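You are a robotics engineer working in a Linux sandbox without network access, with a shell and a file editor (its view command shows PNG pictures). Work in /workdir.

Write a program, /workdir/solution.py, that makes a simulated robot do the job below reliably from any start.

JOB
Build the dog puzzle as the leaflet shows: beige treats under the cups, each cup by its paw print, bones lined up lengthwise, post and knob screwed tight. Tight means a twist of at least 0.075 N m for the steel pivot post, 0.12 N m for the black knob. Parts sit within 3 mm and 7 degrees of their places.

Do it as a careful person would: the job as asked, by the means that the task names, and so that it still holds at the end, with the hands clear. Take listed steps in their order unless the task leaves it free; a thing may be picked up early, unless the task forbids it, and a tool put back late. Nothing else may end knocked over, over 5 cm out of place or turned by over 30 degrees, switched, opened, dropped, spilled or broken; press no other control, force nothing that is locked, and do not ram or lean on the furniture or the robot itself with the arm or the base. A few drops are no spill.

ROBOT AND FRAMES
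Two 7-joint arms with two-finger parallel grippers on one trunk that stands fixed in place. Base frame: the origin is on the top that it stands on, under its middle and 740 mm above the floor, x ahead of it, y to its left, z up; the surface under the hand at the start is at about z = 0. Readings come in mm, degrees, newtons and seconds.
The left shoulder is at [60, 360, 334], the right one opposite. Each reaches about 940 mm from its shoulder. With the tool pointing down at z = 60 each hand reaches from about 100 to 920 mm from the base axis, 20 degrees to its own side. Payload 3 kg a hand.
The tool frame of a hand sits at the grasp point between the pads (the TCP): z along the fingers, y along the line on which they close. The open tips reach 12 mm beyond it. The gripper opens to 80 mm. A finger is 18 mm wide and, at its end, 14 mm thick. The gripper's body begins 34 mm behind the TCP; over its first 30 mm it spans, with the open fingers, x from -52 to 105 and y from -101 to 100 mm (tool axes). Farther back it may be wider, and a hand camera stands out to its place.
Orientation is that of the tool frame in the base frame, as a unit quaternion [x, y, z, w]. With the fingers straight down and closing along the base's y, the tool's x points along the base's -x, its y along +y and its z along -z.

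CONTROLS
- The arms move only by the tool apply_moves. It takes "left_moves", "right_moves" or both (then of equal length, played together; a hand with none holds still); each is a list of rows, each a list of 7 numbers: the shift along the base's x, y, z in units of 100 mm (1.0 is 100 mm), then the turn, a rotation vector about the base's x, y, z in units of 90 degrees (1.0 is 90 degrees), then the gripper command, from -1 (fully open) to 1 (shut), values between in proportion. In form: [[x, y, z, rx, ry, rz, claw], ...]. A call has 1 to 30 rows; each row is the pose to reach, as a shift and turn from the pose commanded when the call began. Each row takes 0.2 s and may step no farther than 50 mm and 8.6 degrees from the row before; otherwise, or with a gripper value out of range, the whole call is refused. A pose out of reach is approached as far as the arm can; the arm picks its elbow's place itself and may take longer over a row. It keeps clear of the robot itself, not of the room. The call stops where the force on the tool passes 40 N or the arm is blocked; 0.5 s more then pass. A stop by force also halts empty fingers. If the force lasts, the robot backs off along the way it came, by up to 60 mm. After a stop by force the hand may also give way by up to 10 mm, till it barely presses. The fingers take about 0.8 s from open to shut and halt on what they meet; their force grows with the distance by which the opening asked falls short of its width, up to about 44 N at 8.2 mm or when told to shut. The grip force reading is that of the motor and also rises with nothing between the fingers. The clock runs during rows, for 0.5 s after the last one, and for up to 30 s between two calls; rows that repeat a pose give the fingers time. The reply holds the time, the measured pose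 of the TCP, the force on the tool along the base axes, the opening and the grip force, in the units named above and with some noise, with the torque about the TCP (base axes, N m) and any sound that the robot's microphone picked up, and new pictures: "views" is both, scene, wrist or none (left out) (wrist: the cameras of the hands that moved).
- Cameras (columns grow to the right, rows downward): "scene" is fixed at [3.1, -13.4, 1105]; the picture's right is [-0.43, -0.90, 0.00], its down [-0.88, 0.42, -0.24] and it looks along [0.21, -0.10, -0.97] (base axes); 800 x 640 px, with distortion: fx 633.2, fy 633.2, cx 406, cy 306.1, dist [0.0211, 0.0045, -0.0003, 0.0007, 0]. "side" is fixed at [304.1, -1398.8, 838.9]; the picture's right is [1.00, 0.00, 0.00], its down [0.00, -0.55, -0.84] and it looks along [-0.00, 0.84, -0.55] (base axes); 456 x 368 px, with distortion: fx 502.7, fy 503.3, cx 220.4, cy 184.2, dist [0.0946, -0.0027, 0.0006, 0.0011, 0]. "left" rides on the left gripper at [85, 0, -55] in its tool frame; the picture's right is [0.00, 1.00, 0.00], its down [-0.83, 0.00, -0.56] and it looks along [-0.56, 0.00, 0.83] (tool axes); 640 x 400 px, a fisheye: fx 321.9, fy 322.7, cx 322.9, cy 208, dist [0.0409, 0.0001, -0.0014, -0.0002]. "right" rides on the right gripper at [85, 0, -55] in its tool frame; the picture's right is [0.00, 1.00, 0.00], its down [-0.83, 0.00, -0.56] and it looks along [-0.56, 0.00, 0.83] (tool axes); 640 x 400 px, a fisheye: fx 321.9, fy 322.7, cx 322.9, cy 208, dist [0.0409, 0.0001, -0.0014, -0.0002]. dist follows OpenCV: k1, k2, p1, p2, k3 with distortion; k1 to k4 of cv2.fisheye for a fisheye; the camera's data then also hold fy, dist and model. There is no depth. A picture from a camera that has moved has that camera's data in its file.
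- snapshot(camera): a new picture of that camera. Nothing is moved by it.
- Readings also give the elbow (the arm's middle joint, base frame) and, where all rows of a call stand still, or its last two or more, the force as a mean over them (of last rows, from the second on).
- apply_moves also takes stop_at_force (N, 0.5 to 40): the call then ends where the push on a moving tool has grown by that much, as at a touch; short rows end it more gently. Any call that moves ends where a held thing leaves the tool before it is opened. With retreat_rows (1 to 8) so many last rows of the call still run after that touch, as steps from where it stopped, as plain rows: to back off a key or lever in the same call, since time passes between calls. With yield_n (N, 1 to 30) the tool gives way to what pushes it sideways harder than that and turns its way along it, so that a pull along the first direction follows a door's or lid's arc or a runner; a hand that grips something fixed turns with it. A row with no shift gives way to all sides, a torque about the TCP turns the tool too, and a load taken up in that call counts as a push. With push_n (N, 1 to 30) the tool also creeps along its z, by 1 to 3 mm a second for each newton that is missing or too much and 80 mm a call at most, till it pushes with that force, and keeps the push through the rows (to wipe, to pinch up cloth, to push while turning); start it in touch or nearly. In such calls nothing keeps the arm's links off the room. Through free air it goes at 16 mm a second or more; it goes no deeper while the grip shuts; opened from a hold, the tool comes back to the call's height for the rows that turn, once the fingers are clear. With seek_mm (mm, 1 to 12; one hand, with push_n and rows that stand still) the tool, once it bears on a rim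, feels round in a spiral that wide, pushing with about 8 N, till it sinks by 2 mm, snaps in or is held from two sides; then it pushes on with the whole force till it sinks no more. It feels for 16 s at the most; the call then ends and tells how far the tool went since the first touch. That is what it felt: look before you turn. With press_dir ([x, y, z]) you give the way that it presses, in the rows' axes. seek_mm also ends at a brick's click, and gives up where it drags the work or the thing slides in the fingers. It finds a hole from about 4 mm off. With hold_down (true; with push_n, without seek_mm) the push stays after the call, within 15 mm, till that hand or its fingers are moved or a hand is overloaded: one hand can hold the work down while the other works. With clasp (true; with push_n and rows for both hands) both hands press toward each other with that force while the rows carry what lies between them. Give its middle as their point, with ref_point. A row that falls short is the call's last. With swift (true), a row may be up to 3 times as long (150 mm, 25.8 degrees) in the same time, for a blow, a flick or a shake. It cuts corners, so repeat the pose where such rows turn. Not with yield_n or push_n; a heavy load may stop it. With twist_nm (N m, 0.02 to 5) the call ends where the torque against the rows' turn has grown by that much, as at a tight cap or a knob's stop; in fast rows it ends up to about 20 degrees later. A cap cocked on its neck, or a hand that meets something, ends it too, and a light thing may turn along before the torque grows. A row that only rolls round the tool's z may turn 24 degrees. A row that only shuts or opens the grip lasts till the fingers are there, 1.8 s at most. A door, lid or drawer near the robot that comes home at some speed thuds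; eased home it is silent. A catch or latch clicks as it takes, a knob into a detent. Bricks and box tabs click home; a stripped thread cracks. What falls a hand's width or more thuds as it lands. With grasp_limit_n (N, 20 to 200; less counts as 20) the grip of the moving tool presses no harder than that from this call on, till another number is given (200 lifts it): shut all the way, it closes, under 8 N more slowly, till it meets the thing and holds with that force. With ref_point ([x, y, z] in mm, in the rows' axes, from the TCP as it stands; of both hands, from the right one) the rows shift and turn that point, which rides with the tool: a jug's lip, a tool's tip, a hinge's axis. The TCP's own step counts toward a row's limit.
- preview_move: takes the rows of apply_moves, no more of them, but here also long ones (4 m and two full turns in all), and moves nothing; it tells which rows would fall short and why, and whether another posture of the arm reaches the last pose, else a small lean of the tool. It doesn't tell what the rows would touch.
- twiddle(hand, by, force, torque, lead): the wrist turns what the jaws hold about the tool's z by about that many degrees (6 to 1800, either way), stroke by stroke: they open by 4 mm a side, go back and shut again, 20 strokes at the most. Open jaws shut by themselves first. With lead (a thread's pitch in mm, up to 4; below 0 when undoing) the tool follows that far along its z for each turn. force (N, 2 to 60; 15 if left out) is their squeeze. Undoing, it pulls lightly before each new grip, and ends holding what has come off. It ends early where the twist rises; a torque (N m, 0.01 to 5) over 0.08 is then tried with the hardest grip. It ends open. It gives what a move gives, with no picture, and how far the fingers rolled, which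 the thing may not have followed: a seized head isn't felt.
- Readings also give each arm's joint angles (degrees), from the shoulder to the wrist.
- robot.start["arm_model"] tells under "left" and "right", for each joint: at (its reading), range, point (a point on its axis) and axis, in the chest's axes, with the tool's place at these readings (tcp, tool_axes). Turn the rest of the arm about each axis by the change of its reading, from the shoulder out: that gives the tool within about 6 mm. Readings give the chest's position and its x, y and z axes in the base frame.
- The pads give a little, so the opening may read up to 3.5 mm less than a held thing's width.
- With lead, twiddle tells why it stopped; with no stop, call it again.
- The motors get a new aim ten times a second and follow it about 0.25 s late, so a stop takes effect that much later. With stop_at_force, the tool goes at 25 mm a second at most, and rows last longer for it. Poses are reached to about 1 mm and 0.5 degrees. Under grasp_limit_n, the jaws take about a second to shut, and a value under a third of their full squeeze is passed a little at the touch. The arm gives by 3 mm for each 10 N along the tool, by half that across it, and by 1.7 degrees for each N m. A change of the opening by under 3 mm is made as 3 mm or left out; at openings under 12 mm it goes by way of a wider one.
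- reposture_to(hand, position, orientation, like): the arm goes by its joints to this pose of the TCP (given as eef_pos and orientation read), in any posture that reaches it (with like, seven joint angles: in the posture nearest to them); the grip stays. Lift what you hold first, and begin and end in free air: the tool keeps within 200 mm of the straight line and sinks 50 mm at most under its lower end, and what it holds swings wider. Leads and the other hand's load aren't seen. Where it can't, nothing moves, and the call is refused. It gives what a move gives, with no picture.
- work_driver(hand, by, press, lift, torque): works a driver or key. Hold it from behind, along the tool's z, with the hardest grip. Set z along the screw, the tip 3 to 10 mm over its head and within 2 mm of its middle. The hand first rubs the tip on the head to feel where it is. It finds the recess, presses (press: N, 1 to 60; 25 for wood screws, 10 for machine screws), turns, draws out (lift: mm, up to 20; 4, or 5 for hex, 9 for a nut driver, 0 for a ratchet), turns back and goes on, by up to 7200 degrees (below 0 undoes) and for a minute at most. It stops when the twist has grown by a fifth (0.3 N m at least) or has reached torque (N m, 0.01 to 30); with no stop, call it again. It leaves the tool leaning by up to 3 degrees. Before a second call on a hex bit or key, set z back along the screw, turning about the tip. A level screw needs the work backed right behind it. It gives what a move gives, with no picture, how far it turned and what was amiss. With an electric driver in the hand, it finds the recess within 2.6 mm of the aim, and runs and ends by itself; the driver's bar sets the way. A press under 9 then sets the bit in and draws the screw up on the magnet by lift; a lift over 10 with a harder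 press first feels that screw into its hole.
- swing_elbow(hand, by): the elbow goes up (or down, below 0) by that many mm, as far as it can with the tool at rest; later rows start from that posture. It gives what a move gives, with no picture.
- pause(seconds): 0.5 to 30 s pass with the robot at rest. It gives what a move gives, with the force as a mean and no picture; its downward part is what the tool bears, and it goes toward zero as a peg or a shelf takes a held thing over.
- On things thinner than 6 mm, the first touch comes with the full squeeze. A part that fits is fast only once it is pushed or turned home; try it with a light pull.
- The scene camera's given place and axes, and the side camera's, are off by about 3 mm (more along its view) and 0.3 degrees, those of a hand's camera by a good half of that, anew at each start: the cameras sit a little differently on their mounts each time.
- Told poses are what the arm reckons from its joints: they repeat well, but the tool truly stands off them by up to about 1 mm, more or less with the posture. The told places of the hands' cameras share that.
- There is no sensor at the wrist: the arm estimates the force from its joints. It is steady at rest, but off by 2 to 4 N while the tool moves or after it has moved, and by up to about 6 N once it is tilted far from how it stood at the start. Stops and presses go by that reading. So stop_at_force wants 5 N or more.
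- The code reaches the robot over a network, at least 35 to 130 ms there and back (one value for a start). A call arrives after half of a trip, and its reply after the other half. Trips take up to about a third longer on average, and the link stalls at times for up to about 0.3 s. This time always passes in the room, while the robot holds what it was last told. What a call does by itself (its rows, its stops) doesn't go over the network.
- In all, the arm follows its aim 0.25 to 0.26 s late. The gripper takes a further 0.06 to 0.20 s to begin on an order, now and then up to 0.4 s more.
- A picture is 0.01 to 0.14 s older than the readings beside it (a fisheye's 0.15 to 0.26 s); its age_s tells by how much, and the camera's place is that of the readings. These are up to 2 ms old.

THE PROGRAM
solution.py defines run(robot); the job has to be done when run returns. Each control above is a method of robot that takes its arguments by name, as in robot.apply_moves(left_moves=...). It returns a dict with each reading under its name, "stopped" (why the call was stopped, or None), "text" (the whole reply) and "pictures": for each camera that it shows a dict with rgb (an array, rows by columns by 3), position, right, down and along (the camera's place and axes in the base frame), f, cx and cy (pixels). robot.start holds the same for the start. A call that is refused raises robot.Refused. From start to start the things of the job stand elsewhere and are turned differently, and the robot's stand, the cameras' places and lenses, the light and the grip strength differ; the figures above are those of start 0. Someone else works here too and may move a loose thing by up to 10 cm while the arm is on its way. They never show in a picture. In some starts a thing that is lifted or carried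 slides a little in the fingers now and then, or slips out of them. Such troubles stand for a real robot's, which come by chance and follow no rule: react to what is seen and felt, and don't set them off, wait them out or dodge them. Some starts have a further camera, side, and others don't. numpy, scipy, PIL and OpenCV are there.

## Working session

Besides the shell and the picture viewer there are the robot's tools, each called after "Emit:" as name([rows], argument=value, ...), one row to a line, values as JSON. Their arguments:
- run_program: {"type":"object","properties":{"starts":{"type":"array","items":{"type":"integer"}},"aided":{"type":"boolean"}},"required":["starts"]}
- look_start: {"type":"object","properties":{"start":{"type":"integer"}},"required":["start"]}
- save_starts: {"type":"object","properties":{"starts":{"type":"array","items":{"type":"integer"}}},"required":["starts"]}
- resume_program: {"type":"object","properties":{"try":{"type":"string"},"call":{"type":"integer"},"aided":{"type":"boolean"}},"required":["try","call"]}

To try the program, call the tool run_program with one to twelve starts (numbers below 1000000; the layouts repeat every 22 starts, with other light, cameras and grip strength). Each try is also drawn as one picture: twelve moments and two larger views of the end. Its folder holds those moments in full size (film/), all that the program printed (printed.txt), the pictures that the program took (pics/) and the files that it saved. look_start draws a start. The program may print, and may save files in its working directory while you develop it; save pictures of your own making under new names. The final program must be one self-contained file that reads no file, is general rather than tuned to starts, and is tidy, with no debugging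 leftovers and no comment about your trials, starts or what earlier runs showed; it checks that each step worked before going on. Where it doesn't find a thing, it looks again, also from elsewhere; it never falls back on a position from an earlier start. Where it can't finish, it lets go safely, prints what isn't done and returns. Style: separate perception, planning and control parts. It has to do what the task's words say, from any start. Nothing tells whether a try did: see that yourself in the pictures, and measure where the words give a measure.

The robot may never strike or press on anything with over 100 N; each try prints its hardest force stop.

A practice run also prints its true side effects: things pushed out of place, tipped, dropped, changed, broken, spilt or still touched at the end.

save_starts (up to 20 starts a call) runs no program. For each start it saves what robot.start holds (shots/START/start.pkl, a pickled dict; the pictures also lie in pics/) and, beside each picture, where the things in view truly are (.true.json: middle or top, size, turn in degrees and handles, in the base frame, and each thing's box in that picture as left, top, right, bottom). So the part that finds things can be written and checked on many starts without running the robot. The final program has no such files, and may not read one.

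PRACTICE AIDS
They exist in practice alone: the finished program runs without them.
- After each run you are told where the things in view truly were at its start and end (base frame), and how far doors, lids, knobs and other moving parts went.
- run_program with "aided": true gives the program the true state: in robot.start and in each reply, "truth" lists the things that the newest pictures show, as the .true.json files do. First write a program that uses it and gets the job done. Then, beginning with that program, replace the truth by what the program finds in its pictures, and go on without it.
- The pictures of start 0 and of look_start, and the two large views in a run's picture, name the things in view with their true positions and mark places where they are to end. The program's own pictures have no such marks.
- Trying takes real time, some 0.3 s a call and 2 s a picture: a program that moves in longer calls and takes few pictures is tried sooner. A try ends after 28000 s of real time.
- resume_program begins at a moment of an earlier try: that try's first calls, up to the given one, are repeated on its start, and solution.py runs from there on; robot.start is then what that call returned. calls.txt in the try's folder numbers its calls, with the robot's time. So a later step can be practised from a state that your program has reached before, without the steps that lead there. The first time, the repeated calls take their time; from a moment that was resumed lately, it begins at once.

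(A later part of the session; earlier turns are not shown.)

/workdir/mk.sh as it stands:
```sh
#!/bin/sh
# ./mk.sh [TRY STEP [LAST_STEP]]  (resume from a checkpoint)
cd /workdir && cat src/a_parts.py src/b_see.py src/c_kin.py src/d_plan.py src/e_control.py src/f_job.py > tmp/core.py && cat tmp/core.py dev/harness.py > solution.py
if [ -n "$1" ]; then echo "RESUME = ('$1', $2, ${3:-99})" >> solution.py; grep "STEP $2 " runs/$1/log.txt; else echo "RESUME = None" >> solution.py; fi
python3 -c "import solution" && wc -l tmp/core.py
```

```bash
cd /workdir; sed -n 1,290p src/f_job.py
```

```text
# =============================================================================
# The job
# =============================================================================

POST_SHAFT = Turned([(6, 28.3), *POST.shape.profile[3:]])       # what shows of it above its block
TREAT_TOP = Turned(TREAT.profile[-2:])                          # what shows of it in its seat
LOWEST_OVER_POST = POST_TOP - 44        # for the finger tips, before the palm comes near the post
SURVEY_PLACES = np.array([[(400, 230, 420), (400, -230, 420)], [(530, 310, 400), (530, -300, 400)]], float)
ATTEMPTS = 6


@dataclass
class Seat:
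    """A place in the puzzle.  Its heights are those of the part's foot over the table."""
    kind: Kind
    base: Kind          # the board, or the bone with the pocket
    spot: tuple         # in the base's axes
    entry: float        # where the part could first touch something
    release: float      # where it is let go
    rest: float         # where it comes to lie
    torque: float = 0.0

    def pose(self, z, base_pose):
        top = self.base.shape.height
        return upright(carry(base_pose, (*self.spot, top)) + (z - base_pose[2, 3] - top) * UP, yaw_of(base_pose))


def leaflet_steps(cups):
    """The seats in the leaflet's order."""
    def over_post(kind, rest):
        return Seat(kind, BOARD, (0, 0), POST_TOP, max(rest, LOWEST_OVER_POST - kind.tip_height), rest)

    def pockets(bone, top):
        return [Seat(BROWN, bone, pocket, top, top + 2.3 - BROWN.tip_height, top - 16) for pocket in POCKETS]

    return [*(Seat(BEIGE, BOARD, well, BOARD_TOP, BOARD_TOP + 1.5 - BEIGE.tip_height, 14.5) for well in WELLS),
            *(Seat(cup, BOARD, well, BOARD_TOP, 23, 23) for well, cup in zip(WELLS, cups)),
            Seat(POST, BOARD, (0, 0), BOARD_TOP, 21.8, 18.1, torque=0.14),
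            over_post(SPACER, 30.5),
            over_post(ORANGE, 45), *pockets(ORANGE, 65),
            over_post(TEAL, 66), *pockets(TEAL, 86),
            over_post(WHITE, 87.5),
            over_post(COLLAR, 102),
            Seat(KNOB, BOARD, (0, 0), POST_TOP, 125.5, 118.2, torque=0.2)]


@dataclass
class Load:
    """A part in a hand, with its pose in the tool's axes and the place where it can be put aside."""
    kind: Kind
    arm: Arm
    grip: Grip
    hold: np.ndarray
    aside: Station

    @property
    def part(self):
        return Part(self.kind, self.hold)

    def tool_for(self, pose):
        """The tool's pose that brings the part to this pose, with the hand headed as it is now."""
        turn = heading(self.arm.aim) - heading(pose @ inverse(self.hold))
        return pose @ upright((0, 0, 0), 180 * np.round(turn / 180) if self.kind.shape.period else turn) @ inverse(self.hold)


class Builder:
    """Finds the parts and fits them, one after the other."""

    def __init__(self, robot):
        self.body = Body(robot)
        self.arms = self.body.arms
        self.world = self.planner = self.cups = self.load = self.setback = None
        self.searches = 0

    # --- Looking over the table ----------------------------------------------

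    def look_from(self, places, pitch=-34):
        """Both hands' views from these places high over the table, where the cameras point straight down."""
        stopped = self.body.play({arm: arm.way([tool_pose(place, 0, pitch)]) for arm, place in zip(self.arms, places)}, True)
        if stopped:
            raise Setback(f"the arms were stopped: {stopped}")
        return [arm.last_view() for arm in self.arms]

    def survey(self, attempt):
        """Find the board, its paw prints and the loose parts."""
        self.body.play({arm: arm.way([shifted(arm.aim, (-20, 0, max(0, 420 - arm.aim[2, 3])))]) for arm in self.arms})
        aside = lifted(circle(40 * bool(attempt), ATTEMPTS), 0)[attempt]
        views = [view for places in SURVEY_PLACES for view in self.look_from(places + aside)]
        boards = [part for view in views for part in sight(view, BOARD)]
        if not boards:
            raise Setback("the board isn't in sight")
        board = max(boards, key=lambda part: part.score).pose
        self.world = World(board, *find_surroundings(views, board))
        self.planner = Planner(self.world, self.arms)
        for arm in self.arms:
            arm.swing([arm.parked_posture], PARKED[arm.side])
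        close_views = []
        for k, arm in enumerate(self.arms):
            close_views += self.calibrate_camera(arm)
            for view in views[k::2]:
                view.remount(arm.mount)
        self.cups = read_paws(close_views, self.world.board.pose)
        for view in views:
            self.world.observe(view)

    def calibrate_camera(self, arm):
        """Look at the board with the wrist at three turns; that tells how the camera truly sits."""
        shoulder = arm.kinematics.shoulder[:2]
        outward = origin(self.world.board.pose)[:2] - shoulder
        place = shoulder + unit(outward) * np.clip(length(outward), 350, 700)
        bearing = np.degrees(np.arctan2(outward[1], outward[0])) + (45 if arm.side == "right" else -45)
        views = []
        for turn in (-110, 0, 110):
            self.travel(arm, tool_pose((*place, 230), bearing + turn))
            views.append(arm.look())
        fit = calibrate(views, self.world.board.pose)
        note("calib", arm.side, views[0].mount, fit.support, origin(fit.pose), yaw_of(fit.pose))
        if fit.support < 0.6:
            raise Setback("the board isn't where it seemed to be")
        arm.mount = views[0].mount
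        self.world.move(self.world.board, fit.pose)
        return views

    def past_load(self, view):
        return view.without([carry(self.load.arm.pose, self.load.part.skin)] if self.load else [])

    def look_at(self, spot, height):
        """A view of a spot on the table in a list, which is empty if no arm can get over it."""
        for arm, stance in self.planner.lookouts(spot, height):
            self.travel(arm, stance.tool, stance.posture)
            return [self.past_load(arm.look())]
        return []

    def locate(self, view, base):
        """Measure the board, or a bone on it, in a close view."""
        others = [part.skin for part in self.world.parts() if part is not base and part.skin[:, 2].max() > base.skin[:, 2].max()]
        view, shape = view.without(others), PRINTED_BOARD if base.kind is BOARD else base.kind.shape
        fit = measure_base(view, shape, base.pose)
        note("base", base.kind.name, origin(fit.pose) - origin(base.pose), yaw_of(fit.pose) - yaw_of(base.pose), fit.support, fit.shown)
        if fit.support < 0.5:
            raise Displaced(f"the {base.kind.name} isn't where it was")
        self.world.move(base, fit.pose)
        return fit.pose

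    def find_board(self):
        """Look for the board from high above, with an empty hand."""
        if self.load:
            self.put_aside()
        board = self.world.board
        for view in self.look_at(origin(board.pose)[:2], 320):
            for seen in sight(view, BOARD)[:1]:
                turn = 180 * np.round((yaw_of(board.pose) - yaw_of(seen.pose)) / 180)
                self.world.move(board, seen.pose @ upright((0, 0, 0), turn))
                self.locate(view, board)
            self.world.observe(view, around(board.pose, 350))

    def search(self, enough=lambda: False):
        """Look over the table, from where the hand is outward, and each time from slightly different places."""
        hand = origin(min((arm.pose for arm in self.arms), key=lambda pose: pose[2, 3]))[:2]
        self.searches += 1
        spots = lattice((170, 400, 600), self.world.board.pose[1, 3] + np.arange(-500, 501, 250)) + circle(50, 3)[self.searches % 3]
        for spot in [hand, *sorted(spots, key=lambda spot: length(spot - hand))]:
            for view in self.look_at(spot, 240):
                self.world.observe(view, around(frame((*spot, 0)), 300))
            note("search", spot, bool(enough()))
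            if enough():
                return

    def find(self, kind):
        """The loose parts of a kind.  If none is known, the table is searched."""
        if not self.world.best(kind):
            self.world.miss(kind)
            self.search(lambda: self.world.best(kind))
        if not self.world.best(kind):
            raise Setback(f"no {kind.name} is in sight")
        return self.world.best(kind)

    # --- Getting about -------------------------------------------------------

    def travel(self, arm, goal, posture=None, ignoring=()):
        """Bring a hand to a pose, with the other arm parked.  Where the robot declines a way, a wider one is tried."""
        for other in self.arms:
            if other is not arm and not other.parked and goal is not PARKED[arm.side]:
                self.park(other)
        posture = arm.kinematics.solve(goal[None])[0] if posture is None else posture
        load = self.load.part if self.load and self.load.arm is arm else None
        for detour in (0, 50, 110, 200):
            route = plan_route(arm, arm.joints, posture, self.planner.obstacles(*ignoring), arm.width, load, detour)
            if route is None:
                break
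            with contextlib.suppress(Declined):
                return arm.swing(route, goal)
        raise Setback(f"the {arm.side} arm has no clear way")

    def hover(self, arm, stance):
        """Bring a hand over its stance.  A stance that it can't get to isn't planned again."""
        try:
            self.travel(arm, raised(stance.tool, HOVER), stance.posture)
        except Setback as setback:
            self.planner.failed += [(arm, stance.tool)] * (not isinstance(setback, Dropped))
            raise

    def descend(self, arm, goal, via, look=False):
        """Bring a hovering hand down to a pose, where nothing should be in the way."""
        if arm.feel(via, goal, step=5, force=9, look=look):
            self.planner.failed.append((arm, goal))
            raise Setback(f"the {arm.side} hand was held up on its way down")

    def park(self, arm):
        self.travel(arm, PARKED[arm.side], arm.parked_posture)

    # --- Taking a part -------------------------------------------------------

    def approach(self, target):
        """Bring a hand over the next part to take, till a close look finds it where it was expected."""
        for _ in range(10):
            errand = self.planner.errand(self.find(target.kind), target)
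            expected, arm, pick = errand.part, errand.transfer.arm, errand.transfer.pick
            note("plan", expected.kind.name, origin(expected.pose), arm.side, errand.transfer.cost, heading(pick.tool), errand.transfer.grip, pick.posture, heading(errand.transfer.place.tool), "direct" if errand.station is target else origin(errand.station.pose))
            self.hover(arm, pick)
            arm.opening = Station(expected.kind, expected.pose).opening(errand.transfer.grip)
            view = arm.look()
            part = self.world.look_for(view, expected)
            if part is None or part.kind is not expected.kind:
                continue
            grasp = self.regrasp(pick.tool, expected.pose, part)
            note("seen", origin(part.pose), part.score, apart(part.pose, expected.pose), part is expected)
            shift, turn = map(length, motion(grasp, pick.tool))
            if shift > 10 or turn > 25 or self.planner.obstacles(part).room([grasp], arm.opening, station=part)[0] < 2:
                continue
            if arm.can_reach(grasp):
                errand.part, pick.tool = part, grasp
                return errand, view
            self.planner.failed.append((arm, grasp))
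        raise Setback(f"the {target.kind.name} doesn't stay put")

    @staticmethod
    def regrasp(grasp, old_pose, part):
        """The same grasp on the part where it is now."""
        turn = wrapped(yaw_of(part.pose) - yaw_of(old_pose), part.kind.shape.period) if part.kind.shape.period else 0
        return upright(origin(part.pose), turn) @ shifted(grasp, -origin(old_pose))

    def take(self, errand, view):
        """Grip the part under the hand and lift it."""
        part, arm, grip, grasp = errand.part, errand.transfer.arm, errand.transfer.grip, errand.transfer.pick.tool
        kind, shape = part.kind, POST_SHAFT if part.kind is POST else part.kind.shape
        self.descend(arm, grasp, raised(grasp, kind.shape.height - kind.tip_height + 20), look=True)
        close = arm.last_view().without([other.skin for other in self.world.parts() if apart(other.pose, part.pose) > 15])
        pose = align([view, close], shape, part.pose, (3, 3, 0.7, 0, 0, 3 if shape.period else 0)).pose
        last = check_fit([close], shape, pose)
        note("bottom", origin(pose), last.support, last.shown, carry(inverse(arm.pose), origin(pose)))
        if last.support < (0.2 if kind.standing else 0.35) and last.shown > 0.3:
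            self.planner.failed.append((arm, grasp))
            raise Setback(f"the {kind.name} isn't between the fingers")
        hold = grip.settled(kind, inverse(arm.pose) @ pose)
        arm.set_fingers(0, kind.grip_force)
        note("grip", arm.width, arm.reading("finger_force"))
        if abs(arm.width - grip.width + 1.5) > 3.5:
            raise Setback(f"the fingers missed the {kind.name}")
        self.world.take(part)
        out = self.planner.way_out(part)
        aside = errand.station if errand.staging else Station(kind, shifted(part.pose, out), 5.0)
        self.load = Load(kind, arm, grip.closed, hold, aside)
        if out.any():
            arm.feel(raised(arm.aim, 2), shifted(arm.aim, out + 2 * UP), step=4, force=12)
        arm.go(raised(arm.aim, 30), step=10)
        view = arm.go(raised(arm.aim, HOVER - 30), step=25, look=bool(shape.period))
        if view:
            self.check_load(view)

    def drag(self, errand):
        """Press the shut fingers on the part under them, and draw it to its station."""
        part, arm, tool = errand.part, errand.transfer.arm, errand.transfer.pick.tool
        self.descend(arm, raised(tool, 3), raised(tool, 20))
        self.planner.failed.append((arm, tool))
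        if arm.feel(raised(arm.aim, -8 - 0.3 * part.kind.shape.height), force=9):
            pressing = raised(arm.aim, -2)
            arm.feel(pressing, shifted(pressing, origin(errand.station.pose) - origin(part.pose)), step=4, force=18)
            note("drag", origin(arm.pose) - origin(pressing), pressing[2, 3] - tool[2, 3], arm.reading("wrist_force"))
            part.pose = shifted(part.pose, (origin(arm.pose) - origin(pressing)) * (1, 1, 0))
        self.world.look_for(arm.go(raised(arm.aim, HOVER), step=15, look=True), part)

    def check_load(self, view):
        """See whether the load is still between the fingers, and how it is held now."""
        load = self.load
        arm, kind = load.arm, load.kind
        if arm.width < 0.7 * load.grip.width - 5:
            raise Dropped(f"the {kind.name} is no longer between the fingers")
        fit = measure_held(view, kind, arm.pose, load.hold)
        note("held", *motion(np.eye(4), inverse(arm.pose @ load.hold) @ fit.pose), fit.support, fit.shown, arm.width)
```

```bash
cd /workdir; sed -n 291,540p src/f_job.py
```

```text
        if fit.support > 0.4:
            load.hold = inverse(arm.pose) @ fit.pose

    # --- Setting a part down -------------------------------------------------

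    def bring(self, station, stance=None):
        """Carry the load over a station and see how it is held now.  Returns the view from there."""
        arm, grip = self.load.arm, self.load.grip
        self.hover(arm, stance or self.planner.stance([arm], station, grip, self.load.part)[1])
        view = arm.look()
        self.check_load(view)
        return self.past_load(view)

    def reach_for(self, pose):
        """The tool's pose that brings the load to this pose, if the hand can get there from where it hovers."""
        arm, kind, tool = self.load.arm, self.load.kind, self.load.tool_for(pose)
        if length(motion(arm.aim, tool)[1]) > 8 + 10 * bool(kind.shape.period):
            raise Setback(f"the {kind.name} hangs askew")
        if not arm.can_reach(tool):
            self.planner.failed.append((arm, tool))
            raise Setback(f"the place for the {kind.name} is out of reach from here")
        return tool

    def lower(self, bottom, depth, by_touch):
        """Lower the hand to a pose.  Over the last part of that way, the depth, its load may be caught; it then feels for the way in."""
        arm, leeway = self.load.arm, np.clip(depth / 2, 3.5, 8)
        self.descend(arm, raised(bottom, depth + 9), raised(bottom, depth + 22))
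        for _ in range(4):
            arm.feel(raised(arm.aim, bottom[2, 3] - arm.pose[2, 3] - 3 * by_touch))
            left = arm.pose[2, 3] - bottom[2, 3]
            note("lower", bool(self.body.readings["stopped"]), left, origin(arm.pose) - origin(bottom), arm.reading("wrist_force"))
            if left < leeway or not depth:
                return
            if arm.seek(4, 8):
                leeway = 11
            note("seek", origin(arm.pose) - origin(bottom))
        raise Setback(f"the {self.load.kind.name} doesn't go in")

    def let_go(self, arm):
        """Open the fingers, lift the hand clear and look."""
        self.load = None
        arm.set_fingers(arm.width + 11)
        arm.go(raised(arm.aim, 30), step=12)
        return arm.go(raised(arm.aim, HOVER - 30), step=25, look=True)

    def put_aside(self):
        """Stand the load on the table, or the post in its block."""
        load = self.load
        arm, pose = load.arm, load.aside.pose
        self.bring(load.aside)
        if load.kind is POST:
            self.lower(load.tool_for(pose), BLOCK.shape.height - POST_IN_BLOCK, True)
        else:
            skin = carry(arm.aim, load.part.skin)
            self.lower(shifted(arm.aim, origin(pose) - skin.min(0) - np.ptp(skin, axis=0) * (0.5, 0.5, 0)), 0, True)
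        part = Part(load.aside.kind, pose)
        self.world.put_back(part)
        self.world.look_for(self.let_go(arm), part)

    def rake(self, errand):
        """Put the cup in the hand over a treat, and slide both out into the open."""
        arm, expected = self.load.arm, errand.quarry
        self.world.forget(expected)
        try:
            view = self.bring(errand.station, errand.transfer.place)
        finally:
            self.world.put_back(expected)
        treat = self.world.look_for(view, expected)
        if treat in (None, expected) or apart(treat.pose, expected.pose) > 6:
            return
        path = [shifted(pose, origin(treat.pose) - origin(expected.pose)) for pose in errand.path]
        first, above, *tools = np.array(path) @ inverse(path[0]) @ self.reach_for(path[0])
        note("rake", origin(treat.pose), treat.score, origin(first), origin(tools[-1]), tilt_of(path[0]))
        if not all(arm.can_reach(tool) for tool in tools):
            self.planner.failed.append((arm, first))
            raise Setback(f"the cup can't get over the {treat.kind.name} from here")
        self.descend(arm, above, first)
        arm.feel(tools[0])
        if arm.pose[2, 3] - tools[0][2, 3] > 5:
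            raise Setback(f"the cup doesn't go over the {treat.kind.name}")
        arm.feel(*tools[1:], step=4, force=12)
        end = origin(arm.pose @ self.load.hold)
        treat.pose = upright((end - 8 * unit(end - origin(path[-2]))) * (1, 1, 0))
        self.world.look_for(self.past_load(arm.go(raised(arm.aim, HOVER), step=15, look=True)), treat)

    def screw(self, arm, seat):
        """Screw the part that stands started in its thread down tight, with an upright hand.  Returns that hand's arm."""
        kind, board = seat.kind, self.world.board
        station, grip = Station(kind, seat.pose(seat.release, board.pose)), Grip(kind.grip_width, 0)
        held_high = arm.aim[2, 3] - station.tools(grip)[0, 2, 3] > 9
        if not self.load or held_high or abs(pitch_of(arm.aim)) > 4 or screwing_cost(arm.joints) > 12:
            if self.load:
                self.let_go(arm)
            arm, stance = self.planner.stance(self.arms, station, grip, extra=lambda stance: screwing_cost(stance.posture))
            self.hover(arm, stance)
            arm.opening = station.opening(grip)
            self.locate(arm.look(), board)
            tool = tool_pose((*origin(board.pose)[:2], stance.tool[2, 3]), heading(stance.tool))
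            self.descend(arm, tool, raised(tool, kind.shape.height - kind.tip_height + 20))
        else:
            self.load = None
            arm.set_fingers(kind.grip_width + 8)
            arm.go(tool_pose((*origin(board.pose)[:2], arm.aim[2, 3]), heading(arm.aim)), step=5)
        to_go = 360 * (seat.release - seat.rest) / THREAD_PITCH
        for _ in range(10):
            tight, turned = arm.twiddle(720, seat.torque)
            note("twiddle", tight, turned, self.body.readings["stopped"], origin(arm.pose), heading(arm.pose), arm.joints)
            to_go -= turned
            if tight and (to_go < 90 or turned < 30):       # an early stop counts only if it stays put
                return arm
        raise Setback(f"the {kind.name} doesn't come tight")

    def seated(self, seat, part, view):
        """Whether a view shows a part in its seat."""
        base, shape = self.world.built(seat.base), {TREAT: TREAT_TOP, POST.shape: POST_SHAFT}.get(seat.kind.shape, seat.kind.shape)
        pose = seat.pose(seat.rest, self.locate(view, base))
        fit = align([view], shape, pose, (2, 2, 2, 0, 0, 4 if shape.period else 0))
        note("rest", seat.kind.name, origin(fit.pose) - origin(pose), yaw_of(fit.pose) - yaw_of(pose), fit.support, fit.shown)
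        if fit.support < 0.3 or apart(fit.pose, pose) > 5:
            return False
        self.world.move(part, fit.pose)
        return True

    # --- The leaflet's steps -------------------------------------------------

    def target(self, seat):
        return Station(seat.kind, seat.pose(seat.release, self.world.built(seat.base).pose), 4.0)

    def fetch(self, seat):
        """Get a part for a seat into a hand that can bring it there."""
        for _ in range(6):
            if self.load:
                self.put_aside()
            errand, view = self.approach(self.target(seat))
            if errand.dragging:
                self.drag(errand)
                continue
            self.take(errand, view)
            if errand.quarry:
                self.rake(errand)
            elif not errand.staging:
                return
        raise Setback(f"the {seat.kind.name} can't be brought to its place")

    def put_in(self, seat, regrip):
        """Bring a part into its seat.  Returns the arm, which still holds it."""
        kind = seat.kind
        if regrip or not self.load or self.load.kind is not kind:
            self.fetch(seat)
        base_pose = self.locate(self.bring(self.target(seat)), self.world.built(seat.base))
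        bottom = self.reach_for(seat.pose(seat.release, base_pose))
        by_touch = seat.release <= seat.rest or seat.torque > 0
        if not by_touch:        # the finger tips must stop short of what is under them, however deep the part hangs
            bottom[2, 3] = seat.release + kind.tip_height + tip_drop(pitch_of(bottom))
        self.lower(bottom, seat.entry - seat.release, by_touch)
        return self.load.arm

    def recover(self, setback):
        """After a setback, lift the working hand clear and see how things lie now."""
        for arm in self.arms:
            if self.world and not arm.parked:
                if not self.load:
                    arm.set_fingers(min(max(arm.width + 10, arm.opening), FULL_OPENING))
                rises = np.linspace(np.clip(200 - arm.aim[2, 3], 0, 120), 0, 7)
                rise = next((rise for rise in rises if arm.leeway_at(raised(arm.aim, rise)) > 2), 0)
                self.body.play({arm: arm.way([raised(arm.aim, rise)], 20)})
                self.world.observe(self.past_load(arm.look()), around(arm.pose, 250))
        if isinstance(setback, Displaced):
            self.find_board()
        if isinstance(setback, Unreachable):
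            self.planner.failed.clear()
            self.world.doubt(self.world.loose)
            self.search()

    @contextlib.contextmanager
    def watching(self):
        """Report a setback, and note whether it has cost the load."""
        try:
            yield
        except Setback as setback:
            print(setback)
            self.setback = setback
            if isinstance(setback, Dropped) and self.load:
                self.world.miss(self.load.aside.kind)
                self.load = None

    def persist(self, step):
        """Do a step, which is told the number of the attempt, and try it again after a setback."""
        for attempt in range(ATTEMPTS):
            with self.watching():
                return step(attempt)
            with self.watching():
                self.recover(self.setback)
        raise Setback("too many setbacks")

    def confirm(self, seat, part, arm):
        """Let a part go and tell whether it lies in its seat.  If a doubt is left, it is looked at from above."""
        with contextlib.suppress(Setback):
            if self.seated(seat, part, self.let_go(arm)):
                return True
        return self.persist(lambda attempt: any(
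            self.seated(seat, part, view) for height in (170, 110) for view in self.look_at(origin(part.pose)[:2], seat.rest + height)))

    def fit(self, seat):
        """Do one step of the leaflet, and do it again if the part isn't in its seat afterwards."""
        for _ in range(3):
            arm = self.persist(lambda attempt: self.put_in(seat, attempt % 3 == 2))
            part = Part(seat.kind, seat.pose(seat.rest, self.world.built(seat.base).pose))
            self.world.fitted.append(part)
            if seat.torque:
                arm = self.persist(lambda attempt: self.screw(arm, seat))
            if self.confirm(seat, part, arm):
                return
            print(f"the {seat.kind.name} isn't in its seat")
            self.world.fitted.remove(part)
            self.world.miss(seat.kind)
        raise Setback(f"the {seat.kind.name} doesn't stay in its seat")

    def withdraw(self):
        """Put down what is held, if need be on whatever is under it, and bring both hands clear."""
        with contextlib.suppress(Setback):
            self.persist(lambda attempt: self.load and self.put_aside())
        with contextlib.suppress(Setback):
            if self.load:
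                arm = self.load.arm
                arm.feel(raised(arm.aim, -arm.aim[2, 3]))
                self.let_go(arm)
        for arm in sorted(self.arms, key=lambda arm: arm.parked):
            with contextlib.suppress(Setback):
                self.persist(lambda attempt: self.world and self.park(arm))

    def build(self):
        seats = leaflet_steps(CUPS)
        try:
            self.persist(self.survey)
            seats = leaflet_steps(self.cups)
            while seats:
                self.fit(seats[0])
                seats.pop(0)
        except Setback:
            print("Not done:", ", ".join(seat.kind.name for seat in seats))
        self.withdraw()


def run(robot):
    Builder(robot).build()
```

```bash
cd /workdir; ./mk.sh; rm -rf tmp/src_v16; cp -r src tmp/src_v16; cat dev/harness.py; df -h . | tail -1
```

```text
2245 tmp/core.py


# ---------------- dev harness (not part of the final program) ----------------
import pickle as _pickle, time as _time, traceback as _tb
_LOG = []; _REC = []; _STATE = {'n': 0, 't': 0}
def tilt_of(pose): return np.degrees(np.arccos(np.clip(pose[2, 2], -1, 1)))
def _fmt(v):
    if isinstance(v, (np.ndarray, list, tuple)):
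        try: return '[' + ' '.join(f'{float(x):.1f}' for x in np.ravel(v)) + ']'
        except Exception: return str(v)
    if isinstance(v, (float, np.floating)): return f'{v:.2f}'
    return str(v)
def note(*a):
    _LOG.append(f"#{_STATE['n']} t{_STATE['t']:.0f} " + ' '.join(_fmt(v) for v in a))
class _Rec:
    def __init__(s, r): s._r = r; s.start = r.start; s.Refused = r.Refused; _REC.append(('start', None, s._slim(r.start)))
    def _slim(s, rep):
        d = dict(rep); d['pictures'] = {c: {k: v for k, v in p.items() if k != 'rgb'} for c, p in (rep.get('pictures') or {}).items()}
        return d
    def __getattr__(s, name):
        f = getattr(s._r, name)
        def g(**kw):
            _STATE['n'] += 1
            try: rep = f(**kw)
            except s.Refused as e:
                _REC.append((name, kw, str(e))); note('REFUSED', name, str(e)[:200]); raise
            _STATE['t'] = rep.get('time_s', _STATE['t']); _REC.append((name, kw, s._slim(rep)))
            if name == 'preview_move' and 'every row' not in rep['text']: note('   pv:', rep['text'][:230])
            if name == 'apply_moves' and rep.get('stopped') and 'stop_at_force' not in kw: note('   stopped:', rep['stopped'])
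            if 'left the tool' in str(rep.get('stopped')):
                side = kw.get('hand') or ('left' if 'left_moves' in kw else 'right')
                note('SLIP', name, side, rep[side + '_eef_pos'], 'from', [r for _, _, r in _REC[:-1] if isinstance(r, dict) and 'time_s' in r and side + '_eef_pos' in r][-1][side + '_eef_pos'], 'w', rep[side + '_gripper_width'])
            for t in rep.get('truth') or []:
                key = (t['name'], tuple(np.round(np.array(t['centre']) / 10)))
                if t.get('tilt', 0) > 12 and key not in _TILTED and t['centre'][2] < 70: _TILTED.add(key); note('TILTED', t['name'], t['centre'], t['tilt'], t['yaw'])
            return rep
        return g
_TILTED = set()
_KINDS = [*LOOSE_KINDS, POST, BOARD, *(k for ks in TOPPLED.values() for k in ks)]
_CHECK = []
def _plain(v):
    if isinstance(v, Part): return ('PART', {k: _plain(x) for k, x in vars(v).items()})
    if isinstance(v, Kind): return ('KIND', _KINDS.index(v))
    if isinstance(v, set): return ('SET', [_plain(x) for x in v])
    if isinstance(v, list): return [_plain(x) for x in v]
    return v.copy() if isinstance(v, np.ndarray) else v
def _rich(v):
    if isinstance(v, tuple) and len(v) == 2 and isinstance(v[0], str):
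        if v[0] == 'SET': return {_rich(x) for x in v[1]}
        if v[0] == 'KIND' and isinstance(v[1], str): return next(k for k in _KINDS if k.name == v[1])
        return _KINDS[v[1]] if v[0] == 'KIND' else Part(**{k: _rich(x) for k, x in v[1].items()})
    return [_rich(x) for x in v] if isinstance(v, list) else v
def _restore(b, c):
    b.world = World(np.eye(4), np.array([(-FAR, -900), (770, c['world'].get('left_edge', 0))]), None); vars(b.world).update({k: _rich(v) for k, v in c['world'].items()}); b.cups = _rich(c['cups']); b.planner = Planner(b.world, b.arms)
    for a, d in zip(b.arms, c['arms']):
        vars(a).update(d)
        if length(motion(a.aim, a.pose)[0]) > 20: a.aim = a.pose
_fit = Builder.fit; _STATE['step'] = 0; _STATE['from'] = 0; _STATE['to'] = 99
def _fit_saved(self, seat):
    k = _STATE['step']; _STATE['step'] += 1
    if not _STATE['from'] <= k <= _STATE['to']: return
    _CHECK.append(dict(step=k, call=_STATE['n'], world={a: _plain(v) for a, v in vars(self.world).items()}, cups=_plain(list(self.cups)),
                       arms=[{a: getattr(arm, a) for a in ('aim', 'opening', 'mount', 'cast')} for arm in self.arms], start=_STATE['start']))
    note('STEP', k, seat.kind.name)
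    try: return _fit(self, seat)
    except Setback as e:
        if seat.kind.shape not in (TREAT, CUP) or self.load: raise
        note('FAILED', e)
Builder.fit = _fit_saved
def _run(robot):
    _STATE['start'] = _REC[0][2]
    if RESUME:
        c = [c for c in _pickle.load(open(f'/workdir/runs/{RESUME[0]}/check.pkl', 'rb')) if c['step'] == RESUME[1]][0]
        now = robot.start; robot.start = _STATE['start'] = c['start']; _STATE['from'] = RESUME[1]; _STATE['to'] = (RESUME + (99,))[2]
        _REC[0] = ('start', None, dict(c['start'], pictures=_REC[0][2]['pictures'])); _REC.extend([('skipped', None, {})] * c['call']); _STATE['n'] = c['call']
        def survey(self, attempt):
            self.body.readings = now; _restore(self, c)
            for a in self.arms: note('calib', a.side, a.mount)
        Builder.survey = survey
    _run0(robot)
_run0 = run
def run(robot):
    t0 = _time.time(); c0 = _time.process_time()
    import builtins
    def _print(*a): note('PRINT', *a); builtins.print(*a)
    globals()['print'] = _print
    try: _run(_Rec(robot))
    except Exception:
        note('CRASH', _tb.format_exc()); builtins.print('CRASH', _tb.format_exc()[-400:])
    note('END real', _time.time() - t0, 'cpu', _time.process_time() - c0)
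    open('log.txt', 'w').write('\n'.join(_LOG) + '\n'); _pickle.dump(_REC, open('rec.pkl', 'wb')); _pickle.dump(_CHECK, open('check.pkl', 'wb'))

/dev/vda        252G  6.9G   75G   9% /
```

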